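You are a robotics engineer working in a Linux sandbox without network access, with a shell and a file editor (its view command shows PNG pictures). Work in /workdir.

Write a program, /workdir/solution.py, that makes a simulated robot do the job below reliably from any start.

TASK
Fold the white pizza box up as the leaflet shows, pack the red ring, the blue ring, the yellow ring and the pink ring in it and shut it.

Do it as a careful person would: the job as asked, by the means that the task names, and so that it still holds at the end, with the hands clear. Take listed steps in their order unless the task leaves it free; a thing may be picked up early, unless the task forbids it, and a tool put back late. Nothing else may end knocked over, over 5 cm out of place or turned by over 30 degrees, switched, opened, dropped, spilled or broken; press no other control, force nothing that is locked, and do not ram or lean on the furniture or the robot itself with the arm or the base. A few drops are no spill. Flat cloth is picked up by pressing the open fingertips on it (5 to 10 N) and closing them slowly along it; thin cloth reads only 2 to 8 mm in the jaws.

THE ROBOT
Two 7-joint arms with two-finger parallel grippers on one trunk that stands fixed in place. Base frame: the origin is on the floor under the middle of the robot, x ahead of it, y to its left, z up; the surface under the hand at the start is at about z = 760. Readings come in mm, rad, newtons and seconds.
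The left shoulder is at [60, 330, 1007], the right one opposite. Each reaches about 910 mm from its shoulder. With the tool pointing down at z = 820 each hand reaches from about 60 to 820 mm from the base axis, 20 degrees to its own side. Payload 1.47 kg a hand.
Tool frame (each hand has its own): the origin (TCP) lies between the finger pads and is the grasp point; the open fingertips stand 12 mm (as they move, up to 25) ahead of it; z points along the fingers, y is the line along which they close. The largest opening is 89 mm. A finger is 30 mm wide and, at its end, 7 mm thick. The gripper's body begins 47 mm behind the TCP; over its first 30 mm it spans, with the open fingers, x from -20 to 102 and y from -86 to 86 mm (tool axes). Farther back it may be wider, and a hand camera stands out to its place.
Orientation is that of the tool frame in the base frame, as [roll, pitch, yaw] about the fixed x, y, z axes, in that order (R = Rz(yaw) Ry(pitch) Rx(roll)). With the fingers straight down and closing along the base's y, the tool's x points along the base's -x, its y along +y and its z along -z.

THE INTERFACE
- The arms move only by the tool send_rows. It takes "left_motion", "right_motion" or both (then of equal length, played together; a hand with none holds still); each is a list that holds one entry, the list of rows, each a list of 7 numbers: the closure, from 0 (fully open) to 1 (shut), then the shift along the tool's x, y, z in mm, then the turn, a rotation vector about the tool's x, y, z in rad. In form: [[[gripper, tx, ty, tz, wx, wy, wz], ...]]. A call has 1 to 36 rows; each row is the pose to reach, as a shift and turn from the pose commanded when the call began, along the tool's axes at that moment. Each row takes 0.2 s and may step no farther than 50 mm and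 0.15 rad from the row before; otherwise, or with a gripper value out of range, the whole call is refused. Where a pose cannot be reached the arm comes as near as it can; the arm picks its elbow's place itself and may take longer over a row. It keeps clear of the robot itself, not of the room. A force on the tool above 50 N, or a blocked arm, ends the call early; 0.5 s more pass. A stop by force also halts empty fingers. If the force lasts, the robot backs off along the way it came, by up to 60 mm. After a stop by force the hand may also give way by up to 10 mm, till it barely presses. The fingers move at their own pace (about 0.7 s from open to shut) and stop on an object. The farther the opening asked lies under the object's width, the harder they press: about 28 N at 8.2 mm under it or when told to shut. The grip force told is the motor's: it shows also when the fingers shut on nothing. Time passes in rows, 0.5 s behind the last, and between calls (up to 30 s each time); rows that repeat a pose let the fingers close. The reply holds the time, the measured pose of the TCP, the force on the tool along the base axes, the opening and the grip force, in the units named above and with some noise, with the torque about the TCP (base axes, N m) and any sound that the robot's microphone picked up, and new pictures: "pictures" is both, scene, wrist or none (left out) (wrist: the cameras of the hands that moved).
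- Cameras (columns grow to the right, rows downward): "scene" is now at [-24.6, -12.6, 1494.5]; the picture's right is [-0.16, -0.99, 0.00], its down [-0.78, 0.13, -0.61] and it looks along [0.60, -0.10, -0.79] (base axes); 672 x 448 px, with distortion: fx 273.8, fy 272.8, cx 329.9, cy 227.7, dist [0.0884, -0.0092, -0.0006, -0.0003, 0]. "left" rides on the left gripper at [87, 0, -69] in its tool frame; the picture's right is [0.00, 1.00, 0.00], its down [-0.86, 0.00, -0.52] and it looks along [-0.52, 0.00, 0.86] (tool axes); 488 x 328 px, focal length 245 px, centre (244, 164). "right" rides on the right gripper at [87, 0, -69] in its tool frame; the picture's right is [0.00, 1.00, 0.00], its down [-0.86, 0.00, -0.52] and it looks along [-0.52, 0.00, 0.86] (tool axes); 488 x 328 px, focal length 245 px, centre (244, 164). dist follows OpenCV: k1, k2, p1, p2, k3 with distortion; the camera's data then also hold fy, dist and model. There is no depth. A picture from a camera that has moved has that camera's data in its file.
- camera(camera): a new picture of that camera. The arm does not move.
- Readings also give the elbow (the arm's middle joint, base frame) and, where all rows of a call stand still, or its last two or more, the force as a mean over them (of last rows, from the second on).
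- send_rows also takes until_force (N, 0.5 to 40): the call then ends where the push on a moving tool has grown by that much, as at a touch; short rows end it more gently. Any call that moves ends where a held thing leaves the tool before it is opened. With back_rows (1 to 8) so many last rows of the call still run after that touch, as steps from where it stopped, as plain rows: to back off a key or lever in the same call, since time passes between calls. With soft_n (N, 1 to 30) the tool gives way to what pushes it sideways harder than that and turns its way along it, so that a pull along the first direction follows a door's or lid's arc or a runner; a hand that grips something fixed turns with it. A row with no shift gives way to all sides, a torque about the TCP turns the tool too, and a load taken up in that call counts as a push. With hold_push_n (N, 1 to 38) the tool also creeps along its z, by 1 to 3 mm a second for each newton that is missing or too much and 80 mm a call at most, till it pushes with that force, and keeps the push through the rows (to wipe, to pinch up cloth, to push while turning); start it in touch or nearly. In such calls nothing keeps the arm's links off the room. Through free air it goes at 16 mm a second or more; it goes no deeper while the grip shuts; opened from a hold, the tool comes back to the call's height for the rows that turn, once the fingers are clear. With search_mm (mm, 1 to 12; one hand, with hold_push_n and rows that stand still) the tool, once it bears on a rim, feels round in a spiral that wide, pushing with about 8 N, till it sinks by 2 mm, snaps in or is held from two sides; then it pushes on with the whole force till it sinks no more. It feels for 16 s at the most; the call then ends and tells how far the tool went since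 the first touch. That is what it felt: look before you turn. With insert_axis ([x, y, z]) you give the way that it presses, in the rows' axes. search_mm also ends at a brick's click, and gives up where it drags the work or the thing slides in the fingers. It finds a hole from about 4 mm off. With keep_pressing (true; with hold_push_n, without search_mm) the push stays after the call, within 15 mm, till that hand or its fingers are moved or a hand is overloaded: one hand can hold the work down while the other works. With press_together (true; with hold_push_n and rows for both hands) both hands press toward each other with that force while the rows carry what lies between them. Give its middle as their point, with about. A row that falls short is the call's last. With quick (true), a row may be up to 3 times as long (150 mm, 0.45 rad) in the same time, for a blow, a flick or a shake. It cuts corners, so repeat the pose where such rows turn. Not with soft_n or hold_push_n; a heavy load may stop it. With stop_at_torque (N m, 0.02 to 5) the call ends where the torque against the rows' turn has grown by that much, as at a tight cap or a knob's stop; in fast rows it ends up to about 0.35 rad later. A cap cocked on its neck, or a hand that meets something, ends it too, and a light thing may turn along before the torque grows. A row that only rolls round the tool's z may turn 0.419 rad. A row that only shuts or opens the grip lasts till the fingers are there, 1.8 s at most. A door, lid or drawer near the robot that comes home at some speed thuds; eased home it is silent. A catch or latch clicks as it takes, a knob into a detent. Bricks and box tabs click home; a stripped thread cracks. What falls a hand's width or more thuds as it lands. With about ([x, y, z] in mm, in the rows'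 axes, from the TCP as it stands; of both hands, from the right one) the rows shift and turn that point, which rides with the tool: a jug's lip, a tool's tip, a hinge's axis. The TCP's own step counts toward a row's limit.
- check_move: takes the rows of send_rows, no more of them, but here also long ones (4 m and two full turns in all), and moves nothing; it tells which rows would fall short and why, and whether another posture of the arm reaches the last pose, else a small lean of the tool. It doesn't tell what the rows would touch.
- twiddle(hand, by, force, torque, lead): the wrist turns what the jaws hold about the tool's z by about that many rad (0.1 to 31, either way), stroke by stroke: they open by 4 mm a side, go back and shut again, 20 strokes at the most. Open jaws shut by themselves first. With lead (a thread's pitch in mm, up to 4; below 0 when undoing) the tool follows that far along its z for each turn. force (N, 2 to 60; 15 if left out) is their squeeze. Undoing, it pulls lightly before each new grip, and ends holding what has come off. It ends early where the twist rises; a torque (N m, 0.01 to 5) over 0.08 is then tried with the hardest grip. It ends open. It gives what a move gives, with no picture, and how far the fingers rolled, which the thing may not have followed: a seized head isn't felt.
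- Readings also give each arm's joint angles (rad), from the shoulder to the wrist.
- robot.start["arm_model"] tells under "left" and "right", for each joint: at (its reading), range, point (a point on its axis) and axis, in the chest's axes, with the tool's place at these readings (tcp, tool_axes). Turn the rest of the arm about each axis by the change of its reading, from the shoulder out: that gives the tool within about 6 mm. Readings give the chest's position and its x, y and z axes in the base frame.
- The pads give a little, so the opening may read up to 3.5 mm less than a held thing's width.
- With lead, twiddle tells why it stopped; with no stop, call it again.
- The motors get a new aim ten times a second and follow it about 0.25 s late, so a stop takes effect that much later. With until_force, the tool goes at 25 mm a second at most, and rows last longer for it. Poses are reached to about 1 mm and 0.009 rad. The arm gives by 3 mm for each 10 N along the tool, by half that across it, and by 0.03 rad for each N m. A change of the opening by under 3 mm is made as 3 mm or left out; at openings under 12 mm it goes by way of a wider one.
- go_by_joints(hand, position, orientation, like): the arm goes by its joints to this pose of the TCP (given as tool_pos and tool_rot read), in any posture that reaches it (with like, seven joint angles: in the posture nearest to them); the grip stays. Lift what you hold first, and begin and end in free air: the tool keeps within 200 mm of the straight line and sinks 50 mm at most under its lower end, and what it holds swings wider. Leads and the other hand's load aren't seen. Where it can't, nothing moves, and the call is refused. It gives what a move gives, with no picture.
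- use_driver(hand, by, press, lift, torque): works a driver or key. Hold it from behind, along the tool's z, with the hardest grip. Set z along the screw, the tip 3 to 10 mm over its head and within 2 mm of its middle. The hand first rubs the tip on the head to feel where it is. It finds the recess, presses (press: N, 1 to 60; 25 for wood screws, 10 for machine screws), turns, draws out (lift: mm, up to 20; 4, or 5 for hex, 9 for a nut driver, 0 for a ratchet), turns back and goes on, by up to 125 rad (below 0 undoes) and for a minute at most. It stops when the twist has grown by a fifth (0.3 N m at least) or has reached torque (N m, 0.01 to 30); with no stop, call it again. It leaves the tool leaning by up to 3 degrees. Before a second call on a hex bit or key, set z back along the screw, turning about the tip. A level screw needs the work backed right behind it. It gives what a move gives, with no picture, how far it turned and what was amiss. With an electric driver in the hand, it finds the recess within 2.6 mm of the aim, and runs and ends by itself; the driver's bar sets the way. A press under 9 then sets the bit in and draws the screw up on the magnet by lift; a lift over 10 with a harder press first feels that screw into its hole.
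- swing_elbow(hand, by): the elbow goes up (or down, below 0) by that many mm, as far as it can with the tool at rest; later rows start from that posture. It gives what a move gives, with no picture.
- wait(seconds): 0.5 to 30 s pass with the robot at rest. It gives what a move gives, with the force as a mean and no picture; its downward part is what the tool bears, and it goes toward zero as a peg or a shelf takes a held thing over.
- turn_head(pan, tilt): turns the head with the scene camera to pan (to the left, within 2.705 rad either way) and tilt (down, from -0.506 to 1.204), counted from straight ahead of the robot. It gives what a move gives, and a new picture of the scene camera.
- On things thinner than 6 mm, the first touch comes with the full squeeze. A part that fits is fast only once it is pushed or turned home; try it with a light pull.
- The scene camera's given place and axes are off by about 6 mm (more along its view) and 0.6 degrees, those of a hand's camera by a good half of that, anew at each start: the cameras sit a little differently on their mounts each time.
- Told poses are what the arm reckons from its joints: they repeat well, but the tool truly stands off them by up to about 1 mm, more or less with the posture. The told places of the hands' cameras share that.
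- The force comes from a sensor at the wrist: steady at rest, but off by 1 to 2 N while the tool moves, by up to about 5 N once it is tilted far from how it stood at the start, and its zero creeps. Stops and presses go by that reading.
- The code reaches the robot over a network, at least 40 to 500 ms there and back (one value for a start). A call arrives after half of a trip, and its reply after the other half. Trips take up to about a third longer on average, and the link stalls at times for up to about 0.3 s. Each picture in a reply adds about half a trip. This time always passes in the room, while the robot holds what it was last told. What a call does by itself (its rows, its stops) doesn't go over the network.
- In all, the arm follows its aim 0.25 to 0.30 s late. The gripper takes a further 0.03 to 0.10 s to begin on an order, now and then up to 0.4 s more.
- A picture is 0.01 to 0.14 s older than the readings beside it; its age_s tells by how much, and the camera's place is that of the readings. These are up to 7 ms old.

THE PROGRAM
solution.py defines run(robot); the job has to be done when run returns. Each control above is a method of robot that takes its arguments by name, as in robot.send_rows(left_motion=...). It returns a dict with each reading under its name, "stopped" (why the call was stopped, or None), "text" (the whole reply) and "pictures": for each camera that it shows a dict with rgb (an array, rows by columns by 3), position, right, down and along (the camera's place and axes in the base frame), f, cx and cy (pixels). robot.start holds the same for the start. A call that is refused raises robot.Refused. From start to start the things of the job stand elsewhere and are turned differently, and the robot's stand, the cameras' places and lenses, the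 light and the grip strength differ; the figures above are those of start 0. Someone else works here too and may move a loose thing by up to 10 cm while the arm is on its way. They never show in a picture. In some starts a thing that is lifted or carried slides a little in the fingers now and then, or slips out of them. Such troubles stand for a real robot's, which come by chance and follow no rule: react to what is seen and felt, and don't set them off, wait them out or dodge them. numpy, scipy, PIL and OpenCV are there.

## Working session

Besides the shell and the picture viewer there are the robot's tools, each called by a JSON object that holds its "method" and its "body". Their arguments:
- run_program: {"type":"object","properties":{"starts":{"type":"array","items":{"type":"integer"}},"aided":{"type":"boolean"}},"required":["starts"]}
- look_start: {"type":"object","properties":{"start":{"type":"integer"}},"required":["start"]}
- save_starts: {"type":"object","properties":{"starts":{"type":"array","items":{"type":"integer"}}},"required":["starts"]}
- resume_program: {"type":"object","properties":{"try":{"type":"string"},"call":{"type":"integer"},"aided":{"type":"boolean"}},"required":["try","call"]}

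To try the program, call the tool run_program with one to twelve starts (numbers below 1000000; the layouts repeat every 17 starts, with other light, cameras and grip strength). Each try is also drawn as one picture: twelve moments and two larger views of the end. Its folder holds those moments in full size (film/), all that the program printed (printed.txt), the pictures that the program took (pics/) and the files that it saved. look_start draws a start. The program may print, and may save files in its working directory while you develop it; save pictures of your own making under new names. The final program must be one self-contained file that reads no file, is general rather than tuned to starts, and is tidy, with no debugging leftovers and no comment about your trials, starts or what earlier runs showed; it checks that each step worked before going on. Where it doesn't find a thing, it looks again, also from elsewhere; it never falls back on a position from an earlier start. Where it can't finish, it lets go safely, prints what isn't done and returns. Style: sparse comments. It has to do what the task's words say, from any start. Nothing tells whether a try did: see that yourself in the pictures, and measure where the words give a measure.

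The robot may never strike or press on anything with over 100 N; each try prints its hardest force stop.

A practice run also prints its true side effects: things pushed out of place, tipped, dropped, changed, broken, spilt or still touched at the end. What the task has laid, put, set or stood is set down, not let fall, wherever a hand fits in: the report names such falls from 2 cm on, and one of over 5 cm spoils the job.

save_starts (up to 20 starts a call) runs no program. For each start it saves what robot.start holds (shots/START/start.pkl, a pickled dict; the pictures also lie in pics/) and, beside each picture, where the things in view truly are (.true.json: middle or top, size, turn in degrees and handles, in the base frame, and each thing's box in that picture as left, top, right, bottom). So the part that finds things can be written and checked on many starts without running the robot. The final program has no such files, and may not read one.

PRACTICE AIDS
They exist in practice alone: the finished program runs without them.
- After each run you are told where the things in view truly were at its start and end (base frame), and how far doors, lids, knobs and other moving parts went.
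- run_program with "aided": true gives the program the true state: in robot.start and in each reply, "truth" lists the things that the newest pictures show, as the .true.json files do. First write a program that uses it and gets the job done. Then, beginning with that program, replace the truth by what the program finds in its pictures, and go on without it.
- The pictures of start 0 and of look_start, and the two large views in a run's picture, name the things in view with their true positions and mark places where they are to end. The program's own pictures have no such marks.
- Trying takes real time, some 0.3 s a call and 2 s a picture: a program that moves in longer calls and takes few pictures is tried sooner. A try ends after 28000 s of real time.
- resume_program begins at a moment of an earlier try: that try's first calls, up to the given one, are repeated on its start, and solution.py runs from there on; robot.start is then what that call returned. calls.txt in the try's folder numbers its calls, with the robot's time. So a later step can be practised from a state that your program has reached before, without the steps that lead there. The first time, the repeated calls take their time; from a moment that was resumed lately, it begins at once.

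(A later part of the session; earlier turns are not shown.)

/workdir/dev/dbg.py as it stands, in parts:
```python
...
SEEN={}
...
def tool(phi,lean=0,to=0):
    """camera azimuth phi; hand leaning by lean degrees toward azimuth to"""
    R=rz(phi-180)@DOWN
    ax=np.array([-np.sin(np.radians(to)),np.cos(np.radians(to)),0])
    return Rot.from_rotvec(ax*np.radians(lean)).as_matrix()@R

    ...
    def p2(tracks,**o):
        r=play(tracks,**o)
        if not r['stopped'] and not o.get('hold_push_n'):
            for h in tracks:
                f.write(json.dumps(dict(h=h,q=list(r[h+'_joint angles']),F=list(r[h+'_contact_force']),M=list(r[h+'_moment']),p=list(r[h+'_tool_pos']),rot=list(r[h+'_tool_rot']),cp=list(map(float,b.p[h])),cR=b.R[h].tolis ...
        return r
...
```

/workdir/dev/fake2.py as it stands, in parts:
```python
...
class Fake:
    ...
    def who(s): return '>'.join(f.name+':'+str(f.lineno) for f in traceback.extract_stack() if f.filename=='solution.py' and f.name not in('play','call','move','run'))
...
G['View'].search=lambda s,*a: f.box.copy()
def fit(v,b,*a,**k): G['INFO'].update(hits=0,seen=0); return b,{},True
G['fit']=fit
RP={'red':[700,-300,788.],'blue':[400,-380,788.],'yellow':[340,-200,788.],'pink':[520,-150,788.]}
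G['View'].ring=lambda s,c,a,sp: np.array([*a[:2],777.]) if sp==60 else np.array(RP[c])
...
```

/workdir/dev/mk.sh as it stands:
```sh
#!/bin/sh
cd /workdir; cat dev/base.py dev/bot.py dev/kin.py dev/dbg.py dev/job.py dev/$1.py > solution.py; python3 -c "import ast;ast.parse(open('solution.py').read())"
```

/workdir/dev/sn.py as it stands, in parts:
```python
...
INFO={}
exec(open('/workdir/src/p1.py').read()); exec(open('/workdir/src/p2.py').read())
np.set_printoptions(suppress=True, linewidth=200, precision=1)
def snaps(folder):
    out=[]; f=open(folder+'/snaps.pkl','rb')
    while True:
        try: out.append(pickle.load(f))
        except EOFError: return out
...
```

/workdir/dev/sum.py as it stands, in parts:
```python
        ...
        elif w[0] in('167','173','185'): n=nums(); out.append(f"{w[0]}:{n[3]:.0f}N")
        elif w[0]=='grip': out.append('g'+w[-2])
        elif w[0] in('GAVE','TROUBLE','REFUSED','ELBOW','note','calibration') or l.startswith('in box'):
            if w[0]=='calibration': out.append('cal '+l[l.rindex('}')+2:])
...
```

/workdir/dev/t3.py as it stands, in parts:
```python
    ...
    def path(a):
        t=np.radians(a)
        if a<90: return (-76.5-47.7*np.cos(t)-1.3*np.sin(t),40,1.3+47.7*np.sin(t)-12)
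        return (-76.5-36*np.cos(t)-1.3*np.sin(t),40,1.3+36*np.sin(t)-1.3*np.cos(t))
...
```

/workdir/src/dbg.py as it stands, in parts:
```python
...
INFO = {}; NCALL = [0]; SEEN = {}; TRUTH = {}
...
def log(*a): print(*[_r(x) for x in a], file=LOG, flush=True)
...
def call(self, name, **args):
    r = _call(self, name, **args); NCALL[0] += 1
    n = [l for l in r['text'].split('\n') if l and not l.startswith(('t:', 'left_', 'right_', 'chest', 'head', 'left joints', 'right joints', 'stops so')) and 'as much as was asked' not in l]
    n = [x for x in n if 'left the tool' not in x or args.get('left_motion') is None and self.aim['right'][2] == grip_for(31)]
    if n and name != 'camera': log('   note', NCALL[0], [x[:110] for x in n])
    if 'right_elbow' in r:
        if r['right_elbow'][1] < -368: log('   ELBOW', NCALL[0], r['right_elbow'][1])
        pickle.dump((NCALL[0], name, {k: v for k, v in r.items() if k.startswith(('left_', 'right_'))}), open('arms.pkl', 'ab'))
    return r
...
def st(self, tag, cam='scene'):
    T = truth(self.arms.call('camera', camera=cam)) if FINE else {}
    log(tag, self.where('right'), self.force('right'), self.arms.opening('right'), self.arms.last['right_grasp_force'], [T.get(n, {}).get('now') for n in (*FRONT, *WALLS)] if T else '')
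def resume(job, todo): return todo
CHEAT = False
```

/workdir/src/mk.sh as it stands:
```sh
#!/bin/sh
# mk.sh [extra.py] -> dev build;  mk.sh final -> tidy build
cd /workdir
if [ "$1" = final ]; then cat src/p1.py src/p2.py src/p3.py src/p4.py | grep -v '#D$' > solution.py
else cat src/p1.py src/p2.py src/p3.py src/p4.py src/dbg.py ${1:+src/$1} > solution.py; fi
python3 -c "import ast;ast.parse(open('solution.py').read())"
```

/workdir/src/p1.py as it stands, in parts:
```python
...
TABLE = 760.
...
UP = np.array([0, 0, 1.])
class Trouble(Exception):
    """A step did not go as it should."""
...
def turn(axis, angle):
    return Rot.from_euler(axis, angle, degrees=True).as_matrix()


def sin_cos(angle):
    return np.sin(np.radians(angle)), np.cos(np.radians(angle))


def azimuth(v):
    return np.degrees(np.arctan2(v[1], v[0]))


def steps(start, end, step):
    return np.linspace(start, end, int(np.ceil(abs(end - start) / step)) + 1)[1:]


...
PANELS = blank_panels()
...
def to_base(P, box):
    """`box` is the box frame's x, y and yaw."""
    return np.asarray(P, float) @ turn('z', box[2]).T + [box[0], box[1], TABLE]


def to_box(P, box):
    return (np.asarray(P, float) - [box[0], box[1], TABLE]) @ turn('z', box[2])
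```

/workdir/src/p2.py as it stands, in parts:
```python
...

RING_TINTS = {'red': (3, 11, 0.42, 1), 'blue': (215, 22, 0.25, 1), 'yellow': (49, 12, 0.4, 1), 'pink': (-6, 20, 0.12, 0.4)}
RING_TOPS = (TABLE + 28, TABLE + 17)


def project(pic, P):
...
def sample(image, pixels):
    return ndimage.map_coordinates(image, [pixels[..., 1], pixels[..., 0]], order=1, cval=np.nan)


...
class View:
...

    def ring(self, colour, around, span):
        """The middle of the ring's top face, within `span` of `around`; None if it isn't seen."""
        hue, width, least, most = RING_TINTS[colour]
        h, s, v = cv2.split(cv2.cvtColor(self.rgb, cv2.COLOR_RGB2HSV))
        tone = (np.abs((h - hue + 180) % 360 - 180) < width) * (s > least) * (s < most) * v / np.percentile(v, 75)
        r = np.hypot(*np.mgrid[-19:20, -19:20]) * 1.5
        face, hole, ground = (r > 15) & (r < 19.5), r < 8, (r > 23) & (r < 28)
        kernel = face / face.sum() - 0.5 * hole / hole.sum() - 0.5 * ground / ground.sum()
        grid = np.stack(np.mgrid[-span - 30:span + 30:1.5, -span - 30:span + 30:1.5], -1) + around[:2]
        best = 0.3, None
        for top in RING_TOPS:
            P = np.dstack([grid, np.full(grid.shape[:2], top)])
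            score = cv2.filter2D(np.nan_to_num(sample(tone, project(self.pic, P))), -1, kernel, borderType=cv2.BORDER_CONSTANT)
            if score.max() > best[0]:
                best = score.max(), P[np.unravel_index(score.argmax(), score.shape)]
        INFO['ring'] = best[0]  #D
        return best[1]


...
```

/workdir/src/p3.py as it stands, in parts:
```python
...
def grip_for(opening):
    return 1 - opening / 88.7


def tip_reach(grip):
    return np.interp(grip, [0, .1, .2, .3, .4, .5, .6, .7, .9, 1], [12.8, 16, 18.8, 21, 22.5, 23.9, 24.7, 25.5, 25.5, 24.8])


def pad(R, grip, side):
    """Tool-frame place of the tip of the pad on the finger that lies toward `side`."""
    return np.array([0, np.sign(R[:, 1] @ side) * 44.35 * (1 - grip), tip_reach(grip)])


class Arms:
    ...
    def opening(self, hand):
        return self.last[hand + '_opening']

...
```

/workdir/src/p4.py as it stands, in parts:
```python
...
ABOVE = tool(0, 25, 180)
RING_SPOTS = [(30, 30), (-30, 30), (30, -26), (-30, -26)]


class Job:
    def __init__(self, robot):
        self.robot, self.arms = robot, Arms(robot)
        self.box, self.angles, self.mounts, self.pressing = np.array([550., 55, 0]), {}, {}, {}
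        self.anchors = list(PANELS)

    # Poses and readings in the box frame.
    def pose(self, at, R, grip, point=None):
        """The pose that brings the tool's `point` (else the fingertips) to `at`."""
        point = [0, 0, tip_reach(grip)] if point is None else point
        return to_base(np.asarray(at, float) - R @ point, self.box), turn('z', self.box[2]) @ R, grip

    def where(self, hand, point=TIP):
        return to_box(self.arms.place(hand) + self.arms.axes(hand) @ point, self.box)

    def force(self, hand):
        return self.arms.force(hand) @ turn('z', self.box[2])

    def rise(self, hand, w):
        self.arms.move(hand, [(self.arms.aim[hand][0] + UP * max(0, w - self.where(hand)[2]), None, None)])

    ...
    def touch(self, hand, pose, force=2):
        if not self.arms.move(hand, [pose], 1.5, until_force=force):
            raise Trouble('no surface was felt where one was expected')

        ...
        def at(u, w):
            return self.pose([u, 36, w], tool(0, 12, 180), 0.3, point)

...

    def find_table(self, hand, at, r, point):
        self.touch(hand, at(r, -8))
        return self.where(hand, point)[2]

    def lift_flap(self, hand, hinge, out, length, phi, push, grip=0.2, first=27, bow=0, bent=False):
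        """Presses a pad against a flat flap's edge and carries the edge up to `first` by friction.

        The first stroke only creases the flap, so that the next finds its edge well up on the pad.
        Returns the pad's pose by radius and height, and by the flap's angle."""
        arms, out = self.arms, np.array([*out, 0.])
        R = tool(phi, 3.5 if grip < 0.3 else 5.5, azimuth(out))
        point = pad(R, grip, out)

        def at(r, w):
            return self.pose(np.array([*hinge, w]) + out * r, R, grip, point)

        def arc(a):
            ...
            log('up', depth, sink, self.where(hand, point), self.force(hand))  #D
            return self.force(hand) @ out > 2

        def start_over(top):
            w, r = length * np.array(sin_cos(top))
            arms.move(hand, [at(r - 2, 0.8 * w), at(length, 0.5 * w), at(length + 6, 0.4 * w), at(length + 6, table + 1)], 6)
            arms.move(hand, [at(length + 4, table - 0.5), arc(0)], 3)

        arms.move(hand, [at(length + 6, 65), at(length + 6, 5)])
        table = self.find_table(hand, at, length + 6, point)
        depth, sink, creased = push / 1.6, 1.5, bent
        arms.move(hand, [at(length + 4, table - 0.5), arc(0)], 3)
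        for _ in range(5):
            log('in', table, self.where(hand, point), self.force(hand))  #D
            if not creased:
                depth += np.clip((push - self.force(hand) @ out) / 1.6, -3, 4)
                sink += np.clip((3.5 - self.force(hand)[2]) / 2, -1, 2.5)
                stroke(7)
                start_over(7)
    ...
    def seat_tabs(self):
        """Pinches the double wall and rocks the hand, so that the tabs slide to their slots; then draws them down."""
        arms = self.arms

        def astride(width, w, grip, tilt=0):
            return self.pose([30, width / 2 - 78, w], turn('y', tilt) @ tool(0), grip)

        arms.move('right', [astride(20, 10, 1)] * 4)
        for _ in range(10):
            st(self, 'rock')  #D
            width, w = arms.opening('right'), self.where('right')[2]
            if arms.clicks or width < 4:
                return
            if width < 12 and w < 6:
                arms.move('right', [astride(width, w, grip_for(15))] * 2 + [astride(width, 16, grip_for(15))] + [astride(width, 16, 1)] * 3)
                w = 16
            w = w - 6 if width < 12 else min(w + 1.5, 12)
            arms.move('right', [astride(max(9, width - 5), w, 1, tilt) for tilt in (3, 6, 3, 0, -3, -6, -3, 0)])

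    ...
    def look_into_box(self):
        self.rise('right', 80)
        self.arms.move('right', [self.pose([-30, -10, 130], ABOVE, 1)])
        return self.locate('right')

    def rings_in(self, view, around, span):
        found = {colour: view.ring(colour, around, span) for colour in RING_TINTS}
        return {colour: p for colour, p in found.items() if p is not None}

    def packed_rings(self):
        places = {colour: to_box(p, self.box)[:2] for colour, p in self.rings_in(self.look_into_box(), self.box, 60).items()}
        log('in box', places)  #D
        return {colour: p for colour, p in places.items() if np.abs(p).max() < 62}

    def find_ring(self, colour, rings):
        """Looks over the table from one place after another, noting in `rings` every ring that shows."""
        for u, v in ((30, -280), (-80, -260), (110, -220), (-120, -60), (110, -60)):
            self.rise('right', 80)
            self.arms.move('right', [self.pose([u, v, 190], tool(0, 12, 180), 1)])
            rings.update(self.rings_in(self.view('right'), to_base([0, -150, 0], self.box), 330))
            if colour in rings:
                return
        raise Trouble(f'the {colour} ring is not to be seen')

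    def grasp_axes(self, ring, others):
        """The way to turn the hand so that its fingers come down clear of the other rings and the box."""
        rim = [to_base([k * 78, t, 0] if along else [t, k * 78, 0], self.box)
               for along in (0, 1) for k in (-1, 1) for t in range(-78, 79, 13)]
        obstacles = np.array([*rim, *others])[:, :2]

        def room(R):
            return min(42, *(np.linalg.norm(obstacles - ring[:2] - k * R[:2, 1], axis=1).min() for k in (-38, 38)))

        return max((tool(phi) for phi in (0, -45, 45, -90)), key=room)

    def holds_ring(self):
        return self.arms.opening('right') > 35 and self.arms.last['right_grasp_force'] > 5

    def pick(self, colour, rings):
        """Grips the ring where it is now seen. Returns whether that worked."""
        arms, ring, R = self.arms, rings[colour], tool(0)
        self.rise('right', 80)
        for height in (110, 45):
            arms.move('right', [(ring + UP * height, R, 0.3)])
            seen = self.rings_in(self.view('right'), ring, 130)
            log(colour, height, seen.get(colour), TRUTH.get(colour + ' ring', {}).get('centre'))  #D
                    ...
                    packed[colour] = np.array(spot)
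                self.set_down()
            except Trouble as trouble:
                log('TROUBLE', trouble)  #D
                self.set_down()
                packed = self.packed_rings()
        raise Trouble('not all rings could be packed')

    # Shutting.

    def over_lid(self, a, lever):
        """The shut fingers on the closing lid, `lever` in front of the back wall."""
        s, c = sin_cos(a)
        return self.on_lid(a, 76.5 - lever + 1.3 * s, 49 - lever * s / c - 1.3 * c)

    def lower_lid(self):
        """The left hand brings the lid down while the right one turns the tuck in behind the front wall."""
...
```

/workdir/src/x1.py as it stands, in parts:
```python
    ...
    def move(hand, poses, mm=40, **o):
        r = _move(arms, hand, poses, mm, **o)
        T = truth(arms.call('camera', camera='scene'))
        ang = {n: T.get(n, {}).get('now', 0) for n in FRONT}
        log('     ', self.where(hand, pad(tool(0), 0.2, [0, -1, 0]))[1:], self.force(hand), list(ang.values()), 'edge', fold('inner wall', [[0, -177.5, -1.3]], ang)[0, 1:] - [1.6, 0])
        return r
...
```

```bash
cd /workdir
python3 - <<'EOF'
s=open('src/p2.py').read()
s=s.replace("""RING_TINTS = {'red': (3, 11, 0.42, 1), 'blue': (215, 22, 0.25, 1), 'yellow': (49, 12, 0.4, 1), 'pink': (-6, 20, 0.12, 0.4)}
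RING_TOPS = (TABLE + 28, TABLE + 17)
""","""RINGS = ('red', 'blue', 'yellow', 'pink')
BOARD = 12
# Hue, its spread, least and most saturation.
TINTS = {'red': (3, 11, 0.42, 1), 'blue': (215, 22, 0.25, 1), 'yellow': (49, 12, 0.4, 1), 'pink': (-6, 20, 0.12, 0.4),
         'board': (28, 10, 0.28, 0.7)}
""")
a=s.index("    def ring(self, colour, around, span):"); b=s.index("\n\ndef fit(")
s=s[:a]+'''    def tinted(self, tint, around, span, w):
        """A grid of points at height `w` about a place, and how brightly each one shows this tint."""
        hue, spread, least, most = TINTS[tint]
        h, s, v = cv2.split(cv2.cvtColor(self.rgb, cv2.COLOR_RGB2HSV))
        tone = (np.abs((h - hue + 180) % 360 - 180) < spread) * (s > least) * (s < most) * v / np.percentile(v, 75)
        grid = np.stack(np.mgrid[-span:span:1.5, -span:span:1.5], -1) + around[:2]
        P = np.dstack([grid, np.full(grid.shape[:2], TABLE + w)])
        return P, np.nan_to_num(sample(tone, project(self.pic, P)))

    def ring(self, colour, around, span):
        """The middle of the ring's top, or of the patch of its colour if it doesn't lie flat; None if it isn't seen."""
        r = np.hypot(*np.mgrid[-27:28, -27:28]) * 1.5

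        def band(inner, outer):
            return ((r >= inner) & (r < outer)) / np.sum((r >= inner) & (r < outer))

        def best(P, tone, kernel):
            score = cv2.filter2D(tone.astype(float), -1, kernel, borderType=cv2.BORDER_CONSTANT)
            return score.max(), tuple(P[np.unravel_index(score.argmax(), score.shape)])

        face = band(15, 19.5) - band(0, 8) / 2 - band(23, 28) / 2
        score, middle = max(best(*self.tinted(colour, around, span + 30, w), face) for w in (17, 16 + BOARD))
        INFO['ring'] = score  #D
        if score < 0.3:
            P, tone = self.tinted(colour, around, span + 30, 20)
            score, middle = best(P, tone > 0.25, band(0, 20) - band(33, 40))
        return np.array(middle) if score >= 0.3 else None

    def board_beside(self, ring):
        P, tone = self.tinted('board', ring, 60, BOARD)
        return P[ndimage.binary_opening(tone > 0.1, iterations=3) & (np.linalg.norm((P - ring)[..., :2], axis=2) > 22)]
'''+s[b:]
open('src/p2.py','w').write(s)

s=open('src/p4.py').read()
s=s.replace("""RING_SPOTS = [(30, 30), (-30, 30), (30, -26), (-30, -26)]
""","""

def square(u, v_low, v_high):
    corners = np.array([(-u, v_low, 0), (u, v_low, 0), (u, v_high, 0), (-u, v_high, 0)])
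    return np.vstack([np.linspace(a, b, 25) for a, b in zip(corners, np.roll(corners, -1, 0))])


def circle(middle):
    return middle + 20 * np.c_[(*sin_cos(np.arange(0, 360, 15)), np.zeros(24))]


def room(middle, phi, reach, obstacles):
    \"\"\"How far the obstacle points stay off a ring and the fingers on it, whose backs are `reach` from its middle.\"\"\"
    x, y, _ = np.abs((obstacles - middle) @ turn('z', phi)).T
    return np.minimum(np.maximum(x - 16, y - reach), np.hypot(x, y) - 18).min()
""")
a=s.index("    def rings_in("); b=s.index("    # Shutting.")
s=s[:a]+'''    def rings_in(self, view, around, span):
        found = {colour: view.ring(colour, around, span) for colour in RINGS}
        return {colour: p for colour, p in found.items() if p is not None}

    def packed_rings(self, strict):
        """Where rings lie in the box; if `strict`, only those that leave the wings and the tuck their way."""
        places = {colour: to_box(p, self.box) for colour, p in self.rings_in(self.look_into_box(), self.box, 60).items()}
        log('in box', places)  #D
        low, high = ([-48, -42], [48, 60]) if strict else (-62, 62)
        return {colour: p for colour, p in places.items() if np.all((low < p[:2]) & (p[:2] < high))}

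    def find_ring(self, colour, rings):
        """Looks over the table from one place after another, noting in `rings` every ring that shows."""
        for u, v in ((30, -280), (-80, -260), (110, -220), (-120, -60), (110, -60), (0, -30)):
            self.rise('right', 80)
            self.arms.move('right', [self.pose([u, v, 190], tool(0, 12, 180), 1)])
            rings.update(self.rings_in(self.view('right'), to_base([0, -150, 0], self.box), 330))
            if colour in rings:
                return
        raise Trouble(f'the {colour} ring is not to be seen')

    def grasp_axes(self, view, ring, others):
        """The way to turn the hand so that its fingers come down clear of everything, and not where they failed before."""
        obstacles = [to_base(square(76.5, -72, 74), self.box), *map(circle, others), *self.snags]
        if ring[2] < TABLE + 16 + BOARD:
            obstacles.append(view.board_beside(ring))
        obstacles = np.vstack(obstacles)
        return tool(max(sorted(range(-90, 90, 15), key=abs), key=lambda phi: min(6, room(ring, phi, 44, obstacles))))

    def holds_ring(self):
        return 12 < self.arms.opening('right') < 50 and self.arms.last['right_grasp_force'] > 5

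    def pick(self, colour, rings):
        """Grips the ring where it is now seen. Returns whether that worked."""
        arms, ring, R = self.arms, rings[colour], tool(0)
        self.rise('right', 80)
        for height in (110, 60):
            arms.move('right', [(ring + UP * height, R, 0.3)])
            view = self.view('right')
            seen = self.rings_in(view, ring, 130)
            log(colour, height, seen.get(colour), TRUTH.get(colour + ' ring', {}).get('centre'))  #D
            rings.pop(colour, None)
            rings.update(seen)
            if colour not in seen or np.linalg.norm((seen[colour] - ring)[:2]) > 15:
                return False
            ring = rings.pop(colour)
            R = self.grasp_axes(view, ring, rings.values())
        arms.move('right', [(ring + UP * 60, R, 0.3)])
        arms.move('right', [(ring + UP * h, R, 0.3) for h in [*steps(60, 14, 4), *steps(14, 1, 1.5)]], until_force=2)
        depth = ring[2] - TABLE - self.where('right', [0, 0, tip_reach(0.3)])[2]
        if depth > 3:
            arms.move('right', [(arms.aim['right'][0] + UP * (6 + max(0, depth - 17)), None, None)] * 2 + [(None, None, 1)] * 4)
        log('grip', azimuth(R[:, 0]), depth, self.where('right'), arms.opening('right'), arms.last['right_grasp_force'])  #D
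        if not self.holds_ring():
            self.snags.append(ring + np.outer([-35, 35], R[:, 1]))
        return self.holds_ring()

    def free_spot(self, packed):
        """A place in the box, and a turn of the hand, with room for another ring and the fingers."""
        obstacles = np.vstack([square(73, -68, 70), *map(circle, packed)])
        grid = [(u, v, phi) for u in range(-45, 46, 5) for v in range(-40, 46, 5) for phi in (0, -45, 45, -90)]
        spots = [(30, 30, -45), (-30, 30, -45), (30, -26, -45), (-30, -26, -45), *sorted(grid, key=lambda s: -np.hypot(*s[:2]))]
        return max(spots, key=lambda s: min(1, room([*s[:2], 0], s[2], 40, obstacles)))

    def carry(self, u, v, phi):
        arms = self.arms
        lifted = arms.aim['right'][0] + UP * (68 - self.where('right')[2]), None, None
        arms.move('right', [lifted, *(self.pose([u, v, w], tool(phi), 1) for w in (68, 28))], 30, carrying=True)
        if not self.holds_ring():
            raise Trouble('a ring slipped from the fingers')

    def set_down(self):
        """Lowers a held ring until it rests, and leaves it there."""
        arms = self.arms
        if self.holds_ring():
            arms.move('right', [(arms.aim['right'][0] - UP * (self.where('right')[2] + 3), None, None)], 2, until_force=2)
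            log('set', self.where('right'), self.force('right'), arms.opening('right'))  #D
        if arms.opening('right') < 75:
            arms.move('right', [(None, None, grip_for(arms.opening('right') + 10))] * 2)
        self.rise('right', 80)

    def pack(self):
        rings, packed = {}, {}
        for attempt in range(24):
            colour = next((c for c in RINGS if c not in packed), None)
            if colour is None:
                packed = self.packed_rings(attempt < 14)
                if len(packed) == len(RINGS):
                    return
                continue
            if colour not in rings:
                self.find_ring(colour, rings)
            try:
                if self.pick(colour, rings):
                    u, v, phi = self.free_spot(packed.values())
                    self.carry(u, v, phi)
                    self.set_down()
                    packed[colour] = np.array([u, v, 0])
                    continue
            except Trouble as trouble:
                log('TROUBLE', trouble)  #D
            self.set_down()
            if colour not in rings:
                packed = self.packed_rings(attempt < 14)
        raise Trouble('not all rings could be packed')

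'''+s[b:]
s=s.replace("""        self.anchors = list(PANELS)
""","""        self.anchors, self.snags = list(PANELS), []
""")
# table finding
a=s.index("    def find_table("); b=s.index("    def lift_flap(")
s=s[:a]+s[b:]
s=s.replace("""        arms.move(hand, [at(length + 6, 65), at(length + 6, 5)])
        table = self.find_table(hand, at, length + 6, point)
""","""        arms.move(hand, [at(length + 6, 65), at(length + 6, 14)])
        self.touch(hand, at(length + 6, -8))
        table = self.where(hand, point)[2]
        if table > 1.1:
            # The finger has met something beside the flap, and nudges it off with its back.
            log('nudge', table)  #D
            arms.move(hand, [at(length + 6, 16), at(length - 2, 16), at(length - 2, 5), at(length + 11, 5), at(length + 6, 5)], 5)
            self.touch(hand, at(length + 6, -8))
            table = self.where(hand, point)[2]
""")
s=s.replace("""        The first stroke only creases the flap, so that the next finds its edge well up on the pad.
""","""        Two strokes before the last only loosen and crease the flap, so that its edge lies ever farther up the pad.
""")
s=s.replace("""        for _ in range(10):
            st(self, 'rock')  #D""","""        for turns in range(20):
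            st(self, 'rock')  #D""")
s=s.replace("if width < 12 and w < 6:","if width < 12 and w < 7:")
s=s.replace("w = w - 6 if width < 12 else min(w + 1.5, 12)","w = w - min(6 + turns / 4, 9) if width < 12 else min(w + 1.5, 12)")
open('src/p4.py','w').write(s)
s=open('src/dbg.py').read()
s=s.replace("args.get('left_motion') is None and self.aim['right'][2] == grip_for(31)","SEEN.get('stage') == 'pack'")
s=s.replace("def resume(job, todo): return todo","""_pack = Job.pack
def pack(self):
    SEEN['stage'] = 'pack'; _pack(self); SEEN['stage'] = None
Job.pack = pack
def resume(job, todo): return todo""")
open('src/dbg.py','w').write(s)
EOF
grep -n "RING_TINTS\|RING_SPOTS\|RING_TOPS" src/*.py dev/fake2.py; cat dev/fake2.py | head -70
```

```text
# offline dry run of src build: python3 dev/fake2.py x y yaw ...
import sys,pickle,os,traceback
import numpy as np
from scipy.spatial.transform import Rotation as Rot
os.chdir('/tmp')
G={}; exec(compile(open('/workdir/solution.py').read(),'solution.py','exec'),G)
ST=pickle.load(open('/workdir/shots/0/start.pkl','rb'))
class Fake:
    class Refused(Exception): pass
    def __init__(s,x,y,yaw):
        s.q={h:np.array(ST[h+'_joint angles']) for h in ('left','right')}
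        s.p={};s.R={};s.g={'left':0,'right':0};s.t=0;s.box=np.array((x,y,yaw));s.n=0;s.told=0
        for h in s.q: s.p[h],s.R[h]=G['forward'](h,s.q[h])[:2]
        s.start=s.reply()
    def reply(s,stopped=None):
        r=dict(t=s.t,stopped=stopped,text='heard: click, click' if 'seat_tabs' in s.who() and s.n%7==0 else '',pictures=ST['pictures'])
        for h in s.q:
            o=88.7*(1-s.g[h]); o=41 if abs(o-31)<.1 else max(o,9 if 'seat_tabs' in s.who() else 3)
            r.update({h+'_tool_pos':s.p[h].copy(),h+'_tool_rot':Rot.from_matrix(s.R[h]).as_euler('xyz'),h+'_contact_force':s.F(h),h+'_moment':np.zeros(3),h+'_opening':o,h+'_grasp_force':25*(o==41),h+'_joint angles':s.q[h].tolist()})
        return r
    def F(s,h):
        for f,_ in traceback.walk_stack(None):
            if f.f_code.co_name=='lift_flap' and 'out' in f.f_locals: return 8*np.array(f.f_locals['out'])+[0,0,3]
        return np.zeros(3)
    def who(s): return '>'.join(f.name+':'+str(f.lineno) for f in traceback.extract_stack() if f.filename=='solution.py' and f.name not in('play','call','move','run'))
    def send_rows(s,until_force=None,**k):
        s.n+=1; stopped=None; s.t+=0.7
        for h in s.q:
            if h+'_motion' not in k: continue
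            rows=np.array(k[h+'_motion'][0]); assert 0<len(rows)<=36
            p0,R0=s.p[h],s.R[h]; worst=[9,9,0,0]; prev=np.zeros(7)
            for r in rows:
                assert np.linalg.norm(r[1:4]-prev[1:4])<=50 and 0<=r[0]<=1,(r,s.who())
                assert np.linalg.norm((Rot.from_rotvec(prev[4:]).inv()*Rot.from_rotvec(r[4:])).as_rotvec())<=0.15,s.who(); prev=r
                p,R=p0+R0@r[1:4],R0@Rot.from_rotvec(r[4:]).as_matrix()
                s.p[h],s.R[h],s.g[h]=p,R,r[0]
                q=G['inverse'](h,p,R,s.q[h])
                if q is None: worst[2]+=1
                else:
                    s.q[h]=q; worst[0]=min(worst[0],q[3]); worst[1]=min(worst[1],np.minimum(q-G['JOINT_LOW'],G['JOINT_HIGH']-q).min()); worst[3]=min(worst[3],G['forward'](h,q)[2][3][1])
                floor=810 if 'shut_lid' in s.who() else 772 if 'pick' in s.who() else 761
                if until_force and p[2]+R[2,2]*G['tip_reach'](r[0])<floor: stopped='touch';break
            if (worst[2] or worst[0]<0.95 or worst[1]<0.3 or worst[3]<-370) and s.told<8: s.told+=1; print(s.n,h,s.who(),np.round(worst,2),np.round(s.q[h],2))
        s.t+=0.2*len(rows)
        return s.reply(stopped)
    def go_by_joints(s,hand,position,orientation,like):
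        s.p[hand],s.R[hand],s.q[hand]=np.array(position),Rot.from_euler('xyz',orientation).as_matrix(),np.array(like); s.t+=4; return s.reply()
    def camera(s,camera): return s.reply()
    def wait(s,seconds): s.t+=seconds+.2; return s.reply()
J=G['Job']
J.locate=lambda s,h: None
import random
def crease(s,b,a,n,f): G['INFO']['line']=0.4; return 85 if random.random()>FAIL or 'wall' in n else 30
G['View'].crease=crease
def shut(s,b): G['INFO']['slit']=(1,2,3); return random.random()>FAIL*2
G['View'].lid_is_shut=shut
FAIL=float(os.environ.get('FAIL',0))
J.look=(lambda o: lambda s,h,v: (o(s,h,v),s.view(h))[1])(J.look)
G['View'].search=lambda s,*a: f.box.copy()
def fit(v,b,*a,**k): G['INFO'].update(hits=0,seen=0); return b,{},True
G['fit']=fit
RP={'red':[700,-300,788.],'blue':[400,-380,788.],'yellow':[340,-200,788.],'pink':[520,-150,788.]}
G['View'].ring=lambda s,c,a,sp: np.array([*a[:2],777.]) if sp==60 else np.array(RP[c])
J.look_into_box=(lambda o: lambda s: (o(s),s.view('right'))[1])(J.look_into_box)
a=[float(x) for x in sys.argv[1:]]
for i in range(0,len(a),3):
    print('==',a[i:i+3]); f=Fake(*a[i:i+3]); G['run'](f); print('time',round(f.t),'calls',f.n)
```

```bash
cd /workdir && python3 - <<'EOF'
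s=open('src/p4.py').read()
s=s.replace("for u in range(-45, 46, 5) for v in range(-40, 46, 5)","for u in range(-40, 41, 5) for v in range(-35, 46, 5)")
s=s.replace("""        if arms.opening('right') < 75:
            arms.move('right', [(None, None, grip_for(arms.opening('right') + 10))] * 2)
""","""        if arms.aim['right'][2] == 1 and arms.opening('right') > 1.5:
            arms.move('right', [(None, None, grip_for(arms.opening('right') + 10))] * 2)
""")
open('src/p4.py','w').write(s)
s=open('dev/fake2.py').read()
s=s.replace("o=41 if abs(o-31)<.1 else","o=41 if o<1 and ('pick' in s.who() or 'carry' in s.who() or 'set_down' in s.who()) and s.p[h][2]<850 else")
s=s.replace("np.array([*a[:2],777.]) if sp==60","np.array([*a[:2],777.]) if sp==60")
s=s.replace("floor=810 if","floor=810 if").replace("else 761","else 760.5")
open('dev/fake2.py','w').write(s)
s=open('dev/sum.py').read()
s=s.replace("elif w[0] in('GAVE',","elif w[0] in('nudge','GAVE',").replace("out.append('g'+w[-2])","out.append(f'g{w[1][:-2]}/{w[2]}/{w[-2]}')")
open('dev/sum.py','w').write(s)
EOF
src/mk.sh && python3 dev/fake2.py 525 50 2 2>&1 | tail; python3 - <<'EOF'
import sys,os; os.chdir('/tmp'); sys.path.insert(0,'/workdir/dev')
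G={}; exec(open('/workdir/solution.py').read(),G)
from sn import snaps, np
import time
J=G['Job'].__new__(G['Job']); J.snags=[]
packed=[]
for k in range(4):
    t=time.time(); s=J.free_spot(packed); print(s,round(time.time()-t,2)); packed.append(np.array([*s[:2],0.]))
for first in [(0,0),(10,-20),(-20,10),(0,-40)]:
    packed=[np.array([*first,0.])]; out=[]
    for k in range(3):
        s=J.free_spot(packed); ob=np.vstack([G['square'](73,-68,70),*map(G['circle'],packed)]); out.append((s,round(float(G['room']([*s[:2],0],s[2],40,ob)),1))); packed.append(np.array([*s[:2],0.]))
    print(first,out)
S=snaps('/workdir/runs/033_start1')
for i in (24,28,29):
    s=S[i]; J.box=s['box']; v=G['View']('right',s['pic']); t=time.time(); seen=J.rings_in(v,np.array([585,-250.,0]),130); r=seen.pop('yellow')
    print(seen.keys(),r,G['azimuth'](J.grasp_axes(v,r,seen.values())[:,0]),len(v.board_beside(r)),round(time.time()-t,2))
EOF
```

```text
== [525.0, 50.0, 2.0]
156 right pack:1136>pack:956>pick:900 [   1.54    0.58    0.   -396.62] [ 0.51 -0.42 -0.64  2.58 -0.31  0.92  0.1 ]
157 right pack:1136>pack:956>pick:900 [   2.62    0.51    0.   -390.67] [ 0.54 -0.29 -0.71  2.65 -0.28  0.73  0.07]
158 right pack:1136>pack:956>pick:910 [   2.65    0.51    0.   -382.72] [ 0.54 -0.29 -0.71  2.65 -0.28  0.73  0.07]
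159 right pack:1136>pack:956>pick:911 [   2.65    0.46    0.   -381.26] [ 0.62 -0.08 -0.78  2.7  -0.12  0.5  -0.06]
161 right pack:1136>pack:958>carry:930 [   1.56    0.49    0.   -386.65] [ 0.91  0.67 -0.36  1.59  0.28  0.93  1.21]
166 right pack:1136>pack:956>pick:900 [   1.75    0.47    0.   -424.76] [ 0.89 -0.52 -0.44  2.69 -0.27  0.94  0.65]
167 right pack:1136>pack:956>pick:900 [   2.73    0.39    0.   -413.95] [ 0.9  -0.39 -0.49  2.76 -0.27  0.75  0.64]
168 right pack:1136>pack:956>pick:910 [   2.76    0.39    0.   -400.16] [ 0.9  -0.39 -0.49  2.76 -0.27  0.75  0.64]
time 538 calls 211
(30, 30, -45) 0.02
(30, -26, -45) 0.02
(-30, -26, -45) 0.02
(-30, 30, 45) 0.02
(0, 0) [((30, -26, -45), 1.8), ((-30, 45, -90), 3.0), ((-40, -25, 0), 3.0)]
(10, -20) [((-30, 45, -90), 3.0), ((-40, -25, 0), 3.0), ((30, 25, 45), 2.3)]
(-20, 10) [((30, -26, -45), 2.3), ((30, 45, -90), 1.7), ((-30, -35, -90), 0.0)]
(0, -40) [((30, 30, -45), 1.5), ((-40, -25, 0), 3.0), ((-30, 30, 45), 1.5)]
dict_keys(['pink']) [ 627.5 -381.5  788. ] 0.0 3699 0.09
dict_keys(['pink']) [ 585.5 -185.   777. ] -29.999999999999996 811 0.08
dict_keys(['pink']) [ 587. -185.  777.] -29.999999999999996 853 0.08
```

```bash
cd /workdir && sed -i 's/square(73, -68, 70)/square(73, -68, 71.5)/' src/p4.py && src/mk.sh
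```

```text
(no output)
```

{"method": "run_program", "body": {"starts": [1,2,17,20,23,24,25,26,27,29], "aided": true}}

```text
start 1: the program ran to its end; ended at 454 s after 197 calls; force stops 0; side effects: none; picture: runs/038_start1/film.png
truly, at the start (base frame, mm): white pizza box middle [599.0, 0.0, 761.0], turned 3.0 degrees; red ring middle [683.0, -318.0, 780.0], turned 140.0 degrees; white pizza box inside top [599.0, 2.0, 763.0], turned 3.0 degrees; blue ring middle [618.0, -263.0, 780.0], turned 140.0 degrees; yellow ring middle [628.0, -383.0, 780.0], turned 140.0 degrees; pink ring middle [563.0, -328.0, 780.0], turned 140.0 degrees; napkin ring board middle [623.0, -323.0, 766.0], turned 140.0 degrees; white pizza box left side middle [498.0, -5.0, 761.0], turned to 0.0 degrees (shut 90.0, open 0.0); white pizza box left back ear middle [493.0, 95.0, 761.0], turned to 0.0 degrees (shut 90.0, open 0.0); white pizza box left front ear middle [504.0, -108.0, 761.0], turned to -0.0 degrees (shut 90.0, open 0.0); white pizza box inner wall middle [607.0, -155.0, 761.0], turned to -0.0 degrees (shut 90.0, open 0.0); white pizza box back wall middle [594.0, 101.0, 761.0], turned to -0.0 degrees (shut 90.0, open 0.0); white pizza box front wall middle [604.0, -101.0, 761.0], turned to -0.0 degrees (shut 90.0, open 0.0); white pizza box wall top middle [605.0, -128.0, 761.0], turned to -0.0 degrees (shut 90.0, open 0.0); white pizza box left lid wing middle [498.0, 194.0, 761.0], turned to 0.0 degrees (shut 90.0, open 0.0); white pizza box lid middle [589.0, 196.0, 761.0], turned to -0.0 degrees (shut 90.0, open 0.0)
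truly, at the end (base frame, mm): white pizza box middle [528.0, -3.0, 761.0], turned 5.0 degrees; red ring middle [683.0, -318.0, 780.0], turned 140.0 degrees; white pizza box inside top [528.0, -2.0, 763.0], turned 5.0 degrees; blue ring middle [618.0, -263.0, 780.0], turned 140.0 degrees; yellow ring middle [628.0, -383.0, 780.0], turned 140.0 degrees; pink ring middle [563.0, -328.0, 780.0], turned 140.0 degrees; white pizza box right back ear middle [574.0, 76.0, 788.0], turned to 86.0 degrees (shut 90.0, open 0.0); white pizza box inner wall middle [535.0, -87.0, 815.0], turned to 72.9 degrees (shut 90.0, open 0.0); white pizza box wall top middle [537.0, -109.0, 803.0], turned to 34.4 degrees (shut 90.0, open 0.0); white pizza box left back ear middle [471.0, 67.0, 787.0], turned to 85.8 degrees (shut 90.0, open 0.0); white pizza box back wall middle [520.0, 97.0, 762.0], turned to 0.3 degrees (shut 90.0, open 0.0); white pizza box right front ear middle [584.0, -73.0, 788.0], turned to 88.7 degrees (shut 90.0, open 0.0); white pizza box front wall middle [536.0, -94.0, 781.0], turned to 52.0 degrees (shut 90.0, open 0.0); white pizza box right side middle [607.0, 3.0, 786.0], turned to 84.4 degrees (shut 90.0, open 0.0); white pizza box left side middle [450.0, -10.0, 786.0], turned to 86.3 degrees (shut 90.0, open 0.0); white pizza box left front ear middle [486.0, -82.0, 787.0], turned to 87.0 degrees (shut 90.0, open 0.0)
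truly, parts that move: white pizza box left side turns from 90 (shut) to 0 (open) degrees: 0 at the start, 0 to 145.4 on the way, 86.3 at the end; white pizza box left back ear turns from 90 (shut) to 0 (open) degrees: 0 at the start, -25.8 to 150.1 on the way, 85.8 at the end; white pizza box left front ear turns from 90 (shut) to 0 (open) degrees: -0 at the start, -25.8 to 150.8 on the way, 87 at the end; white pizza box inner wall turns from 90 (shut) to 0 (open) degrees: -0 at the start, -0 to 121.4 on the way, 72.9 at the end; white pizza box back wall turns from 90 (shut) to 0 (open) degrees: -0 at the start, -0 to 0.3 on the way, 0.3 at the end; white pizza box front wall turns from 90 (shut) to 0 (open) degrees: -0 at the start, -0 to 91.2 on the way, 52 at the end; white pizza box wall top turns from 90 (shut) to 0 (open) degrees: -0 at the start, -0 to 61.5 on the way, 34.4 at the end; white pizza box left lid wing turns from 90 (shut) to 0 (open) degrees: 0 at the start, 0 to 0 on the way, 0 at the end
Gave up: the tabs did not click home. Not done: lock the front wall, fold the wings and the tuck, raise the lid, pack the rings, shut the lid.

start 2: the program ran to its end; ended at 641 s after 277 calls; force stops 0; side effects: none; picture: runs/038_start2/film.png
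truly, at the start (base frame, mm): white pizza box middle [496.0, 101.0, 761.0], turned -4.0 degrees; red ring middle [596.0, -242.0, 780.0], turned 81.0 degrees; white pizza box inside top [496.0, 103.0, 763.0], turned -4.0 degrees; blue ring middle [610.0, -159.0, 780.0], turned 81.0 degrees; yellow ring middle [512.0, -229.0, 780.0], turned 81.0 degrees; pink ring middle [526.0, -145.0, 780.0], turned 81.0 degrees; white pizza box left side middle [395.0, 108.0, 761.0], turned to 0.0 degrees (shut 90.0, open 0.0); white pizza box left front ear middle [389.0, 5.0, 761.0], turned to -0.0 degrees (shut 90.0, open 0.0); white pizza box left back ear middle [402.0, 208.0, 761.0], turned to 0.0 degrees (shut 90.0, open 0.0); white pizza box front wall middle [489.0, 1.0, 761.0], turned to -0.0 degrees (shut 90.0, open 0.0); white pizza box back wall middle [502.0, 202.0, 761.0], turned to -0.0 degrees (shut 90.0, open 0.0); white pizza box wall top middle [487.0, -27.0, 761.0], turned to -0.0 degrees (shut 90.0, open 0.0); white pizza box inner wall middle [485.0, -54.0, 761.0], turned to -0.0 degrees (shut 90.0, open 0.0); white pizza box left lid wing middle [419.0, 306.0, 761.0], turned to 0.0 degrees (shut 90.0, open 0.0); white pizza box right side middle [596.0, 95.0, 761.0], turned to 0.0 degrees (shut 90.0, open 0.0); white pizza box lid middle [508.0, 297.0, 761.0], turned to -0.0 degrees (shut 90.0, open 0.0)
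truly, at the end (base frame, mm): white pizza box middle [494.0, 94.0, 761.0], turned -4.0 degrees; white pizza box inside top [494.0, 95.0, 763.0], turned -4.0 degrees; white pizza box lid middle [494.0, 101.0, 806.0], turned to 94.9 degrees (shut 90.0, open 0.0); white pizza box left lid wing middle [422.0, 103.0, 788.0], turned to 87.8 degrees (shut 90.0, open 0.0); white pizza box left side middle [417.0, 99.0, 786.0], turned to 89.6 degrees (shut 90.0, open 0.0); white pizza box wall top middle [489.0, 20.0, 810.0], turned to 89.6 degrees (shut 90.0, open 0.0); white pizza box left back ear middle [449.0, 170.0, 786.0], turned to 89.5 degrees (shut 90.0, open 0.0); white pizza box inner wall middle [489.0, 24.0, 786.0], turned to 89.6 degrees (shut 90.0, open 0.0); white pizza box lid flap middle [490.0, 29.0, 784.0], turned to 84.7 degrees (shut 90.0, open 0.0); white pizza box front wall middle [489.0, 17.0, 786.0], turned to 89.4 degrees (shut 90.0, open 0.0); white pizza box back wall middle [499.0, 171.0, 786.0], turned to 87.5 degrees (shut 90.0, open 0.0); white pizza box right lid wing middle [567.0, 94.0, 788.0], turned to 87.8 degrees (shut 90.0, open 0.0); white pizza box right back ear middle [548.0, 164.0, 786.0], turned to 89.5 degrees (shut 90.0, open 0.0); white pizza box right side middle [570.0, 89.0, 786.0], turned to 89.6 degrees (shut 90.0, open 0.0); mixing cup middle [732.0, 458.0, 795.0], turned -90.0 degrees; paint cup middle [720.0, 550.0, 790.0], turned -90.0 degrees
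truly, parts that move: white pizza box left side turns from 90 (shut) to 0 (open) degrees: 0 at the start, 0 to 146.7 on the way, 89.6 at the end; white pizza box left front ear turns from 90 (shut) to 0 (open) degrees: -0 at the start, -27.9 to 149.3 on the way, 89.6 at the end; white pizza box left back ear turns from 90 (shut) to 0 (open) degrees: 0 at the start, -27.9 to 149 on the way, 89.5 at the end; white pizza box front wall turns from 90 (shut) to 0 (open) degrees: -0 at the start, -0 to 90.7 on the way, 89.4 at the end; white pizza box back wall turns from 90 (shut) to 0 (open) degrees: -0 at the start, -0.2 to 90.5 on the way, 87.5 at the end; white pizza box wall top turns from 90 (shut) to 0 (open) degrees: -0 at the start, -0 to 98.2 on the way, 89.6 at the end; white pizza box inner wall turns from 90 (shut) to 0 (open) degrees: -0 at the start, -0 to 109.7 on the way, 89.6 at the end; white pizza box left lid wing turns from 90 (shut) to 0 (open) degrees: 0 at the start, 0 to 142.9 on the way, 87.8 at the end

start 17: the program ran to its end; ended at 621 s after 274 calls; force stops 0; side effects: none; picture: runs/038_start17/film.png
truly, at the start (base frame, mm): white pizza box middle [594.0, 87.0, 761.0], turned 2.0 degrees; red ring middle [462.0, -287.0, 780.0], turned 28.0 degrees; white pizza box inside top [594.0, 88.0, 763.0], turned 2.0 degrees; blue ring middle [537.0, -248.0, 780.0], turned 28.0 degrees; yellow ring middle [423.0, -212.0, 780.0], turned 28.0 degrees; pink ring middle [498.0, -173.0, 780.0], turned 28.0 degrees; napkin ring board middle [480.0, -230.0, 766.0], turned 28.0 degrees; white pizza box left front ear middle [497.0, -20.0, 761.0], turned to -0.0 degrees (shut 90.0, open 0.0); white pizza box left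 side middle [493.0, 83.0, 761.0], turned to 0.0 degrees (shut 90.0, open 0.0); white pizza box left back ear middle [489.0, 183.0, 761.0], turned to 0.0 degrees (shut 90.0, open 0.0); white pizza box inner wall middle [600.0, -68.0, 761.0], turned to -0.0 degrees (shut 90.0, open 0.0); white pizza box wall top middle [599.0, -41.0, 761.0], turned to -0.0 degrees (shut 90.0, open 0.0); white pizza box front wall middle [598.0, -14.0, 761.0], turned to -0.0 degrees (shut 90.0, open 0.0); white pizza box left lid wing middle [496.0, 282.0, 761.0], turned to 0.0 degrees (shut 90.0, open 0.0); white pizza box back wall middle [590.0, 187.0, 761.0], turned to -0.0 degrees (shut 90.0, open 0.0); white pizza box lid middle [586.0, 283.0, 761.0], turned to -0.0 degrees (shut 90.0, open 0.0)
truly, at the end (base frame, mm): white pizza box middle [521.0, 78.0, 761.0], turned 3.0 degrees; white pizza box inside top [521.0, 80.0, 763.0], turned 3.0 degrees; white pizza box lid middle [521.0, 85.0, 807.0], turned to 94.8 degrees (shut 90.0, open 0.0); white pizza box left lid wing middle [449.0, 79.0, 788.0], turned to 87.8 degrees (shut 90.0, open 0.0); white pizza box left side middle [445.0, 74.0, 786.0], turned to 89.6 degrees (shut 90.0, open 0.0); white pizza box wall top middle [526.0, 5.0, 810.0], turned to 88.4 degrees (shut 90.0, open 0.0); white pizza box left back ear middle [468.0, 149.0, 786.0], turned to 89.4 degrees (shut 90.0, open 0.0); white pizza box inner wall middle [525.0, 9.0, 786.0], turned to 90.8 degrees (shut 90.0, open 0.0); white pizza box lid flap middle [525.0, 13.0, 784.0], turned to 84.9 degrees (shut 90.0, open 0.0); white pizza box front wall middle [526.0, 1.0, 786.0], turned to 89.4 degrees (shut 90.0, open 0.0); white pizza box back wall middle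 [517.0, 156.0, 786.0], turned to 87.5 degrees (shut 90.0, open 0.0); white pizza box right lid wing middle [594.0, 87.0, 788.0], turned to 87.8 degrees (shut 90.0, open 0.0); white pizza box right back ear middle [567.0, 154.0, 786.0], turned to 89.4 degrees (shut 90.0, open 0.0); white pizza box right side middle [598.0, 83.0, 786.0], turned to 89.6 degrees (shut 90.0, open 0.0); napkin ring board middle [480.0, -230.0, 766.0], turned 28.0 degrees; mixing cup middle [832.0, 458.0, 795.0], turned -90.0 degrees
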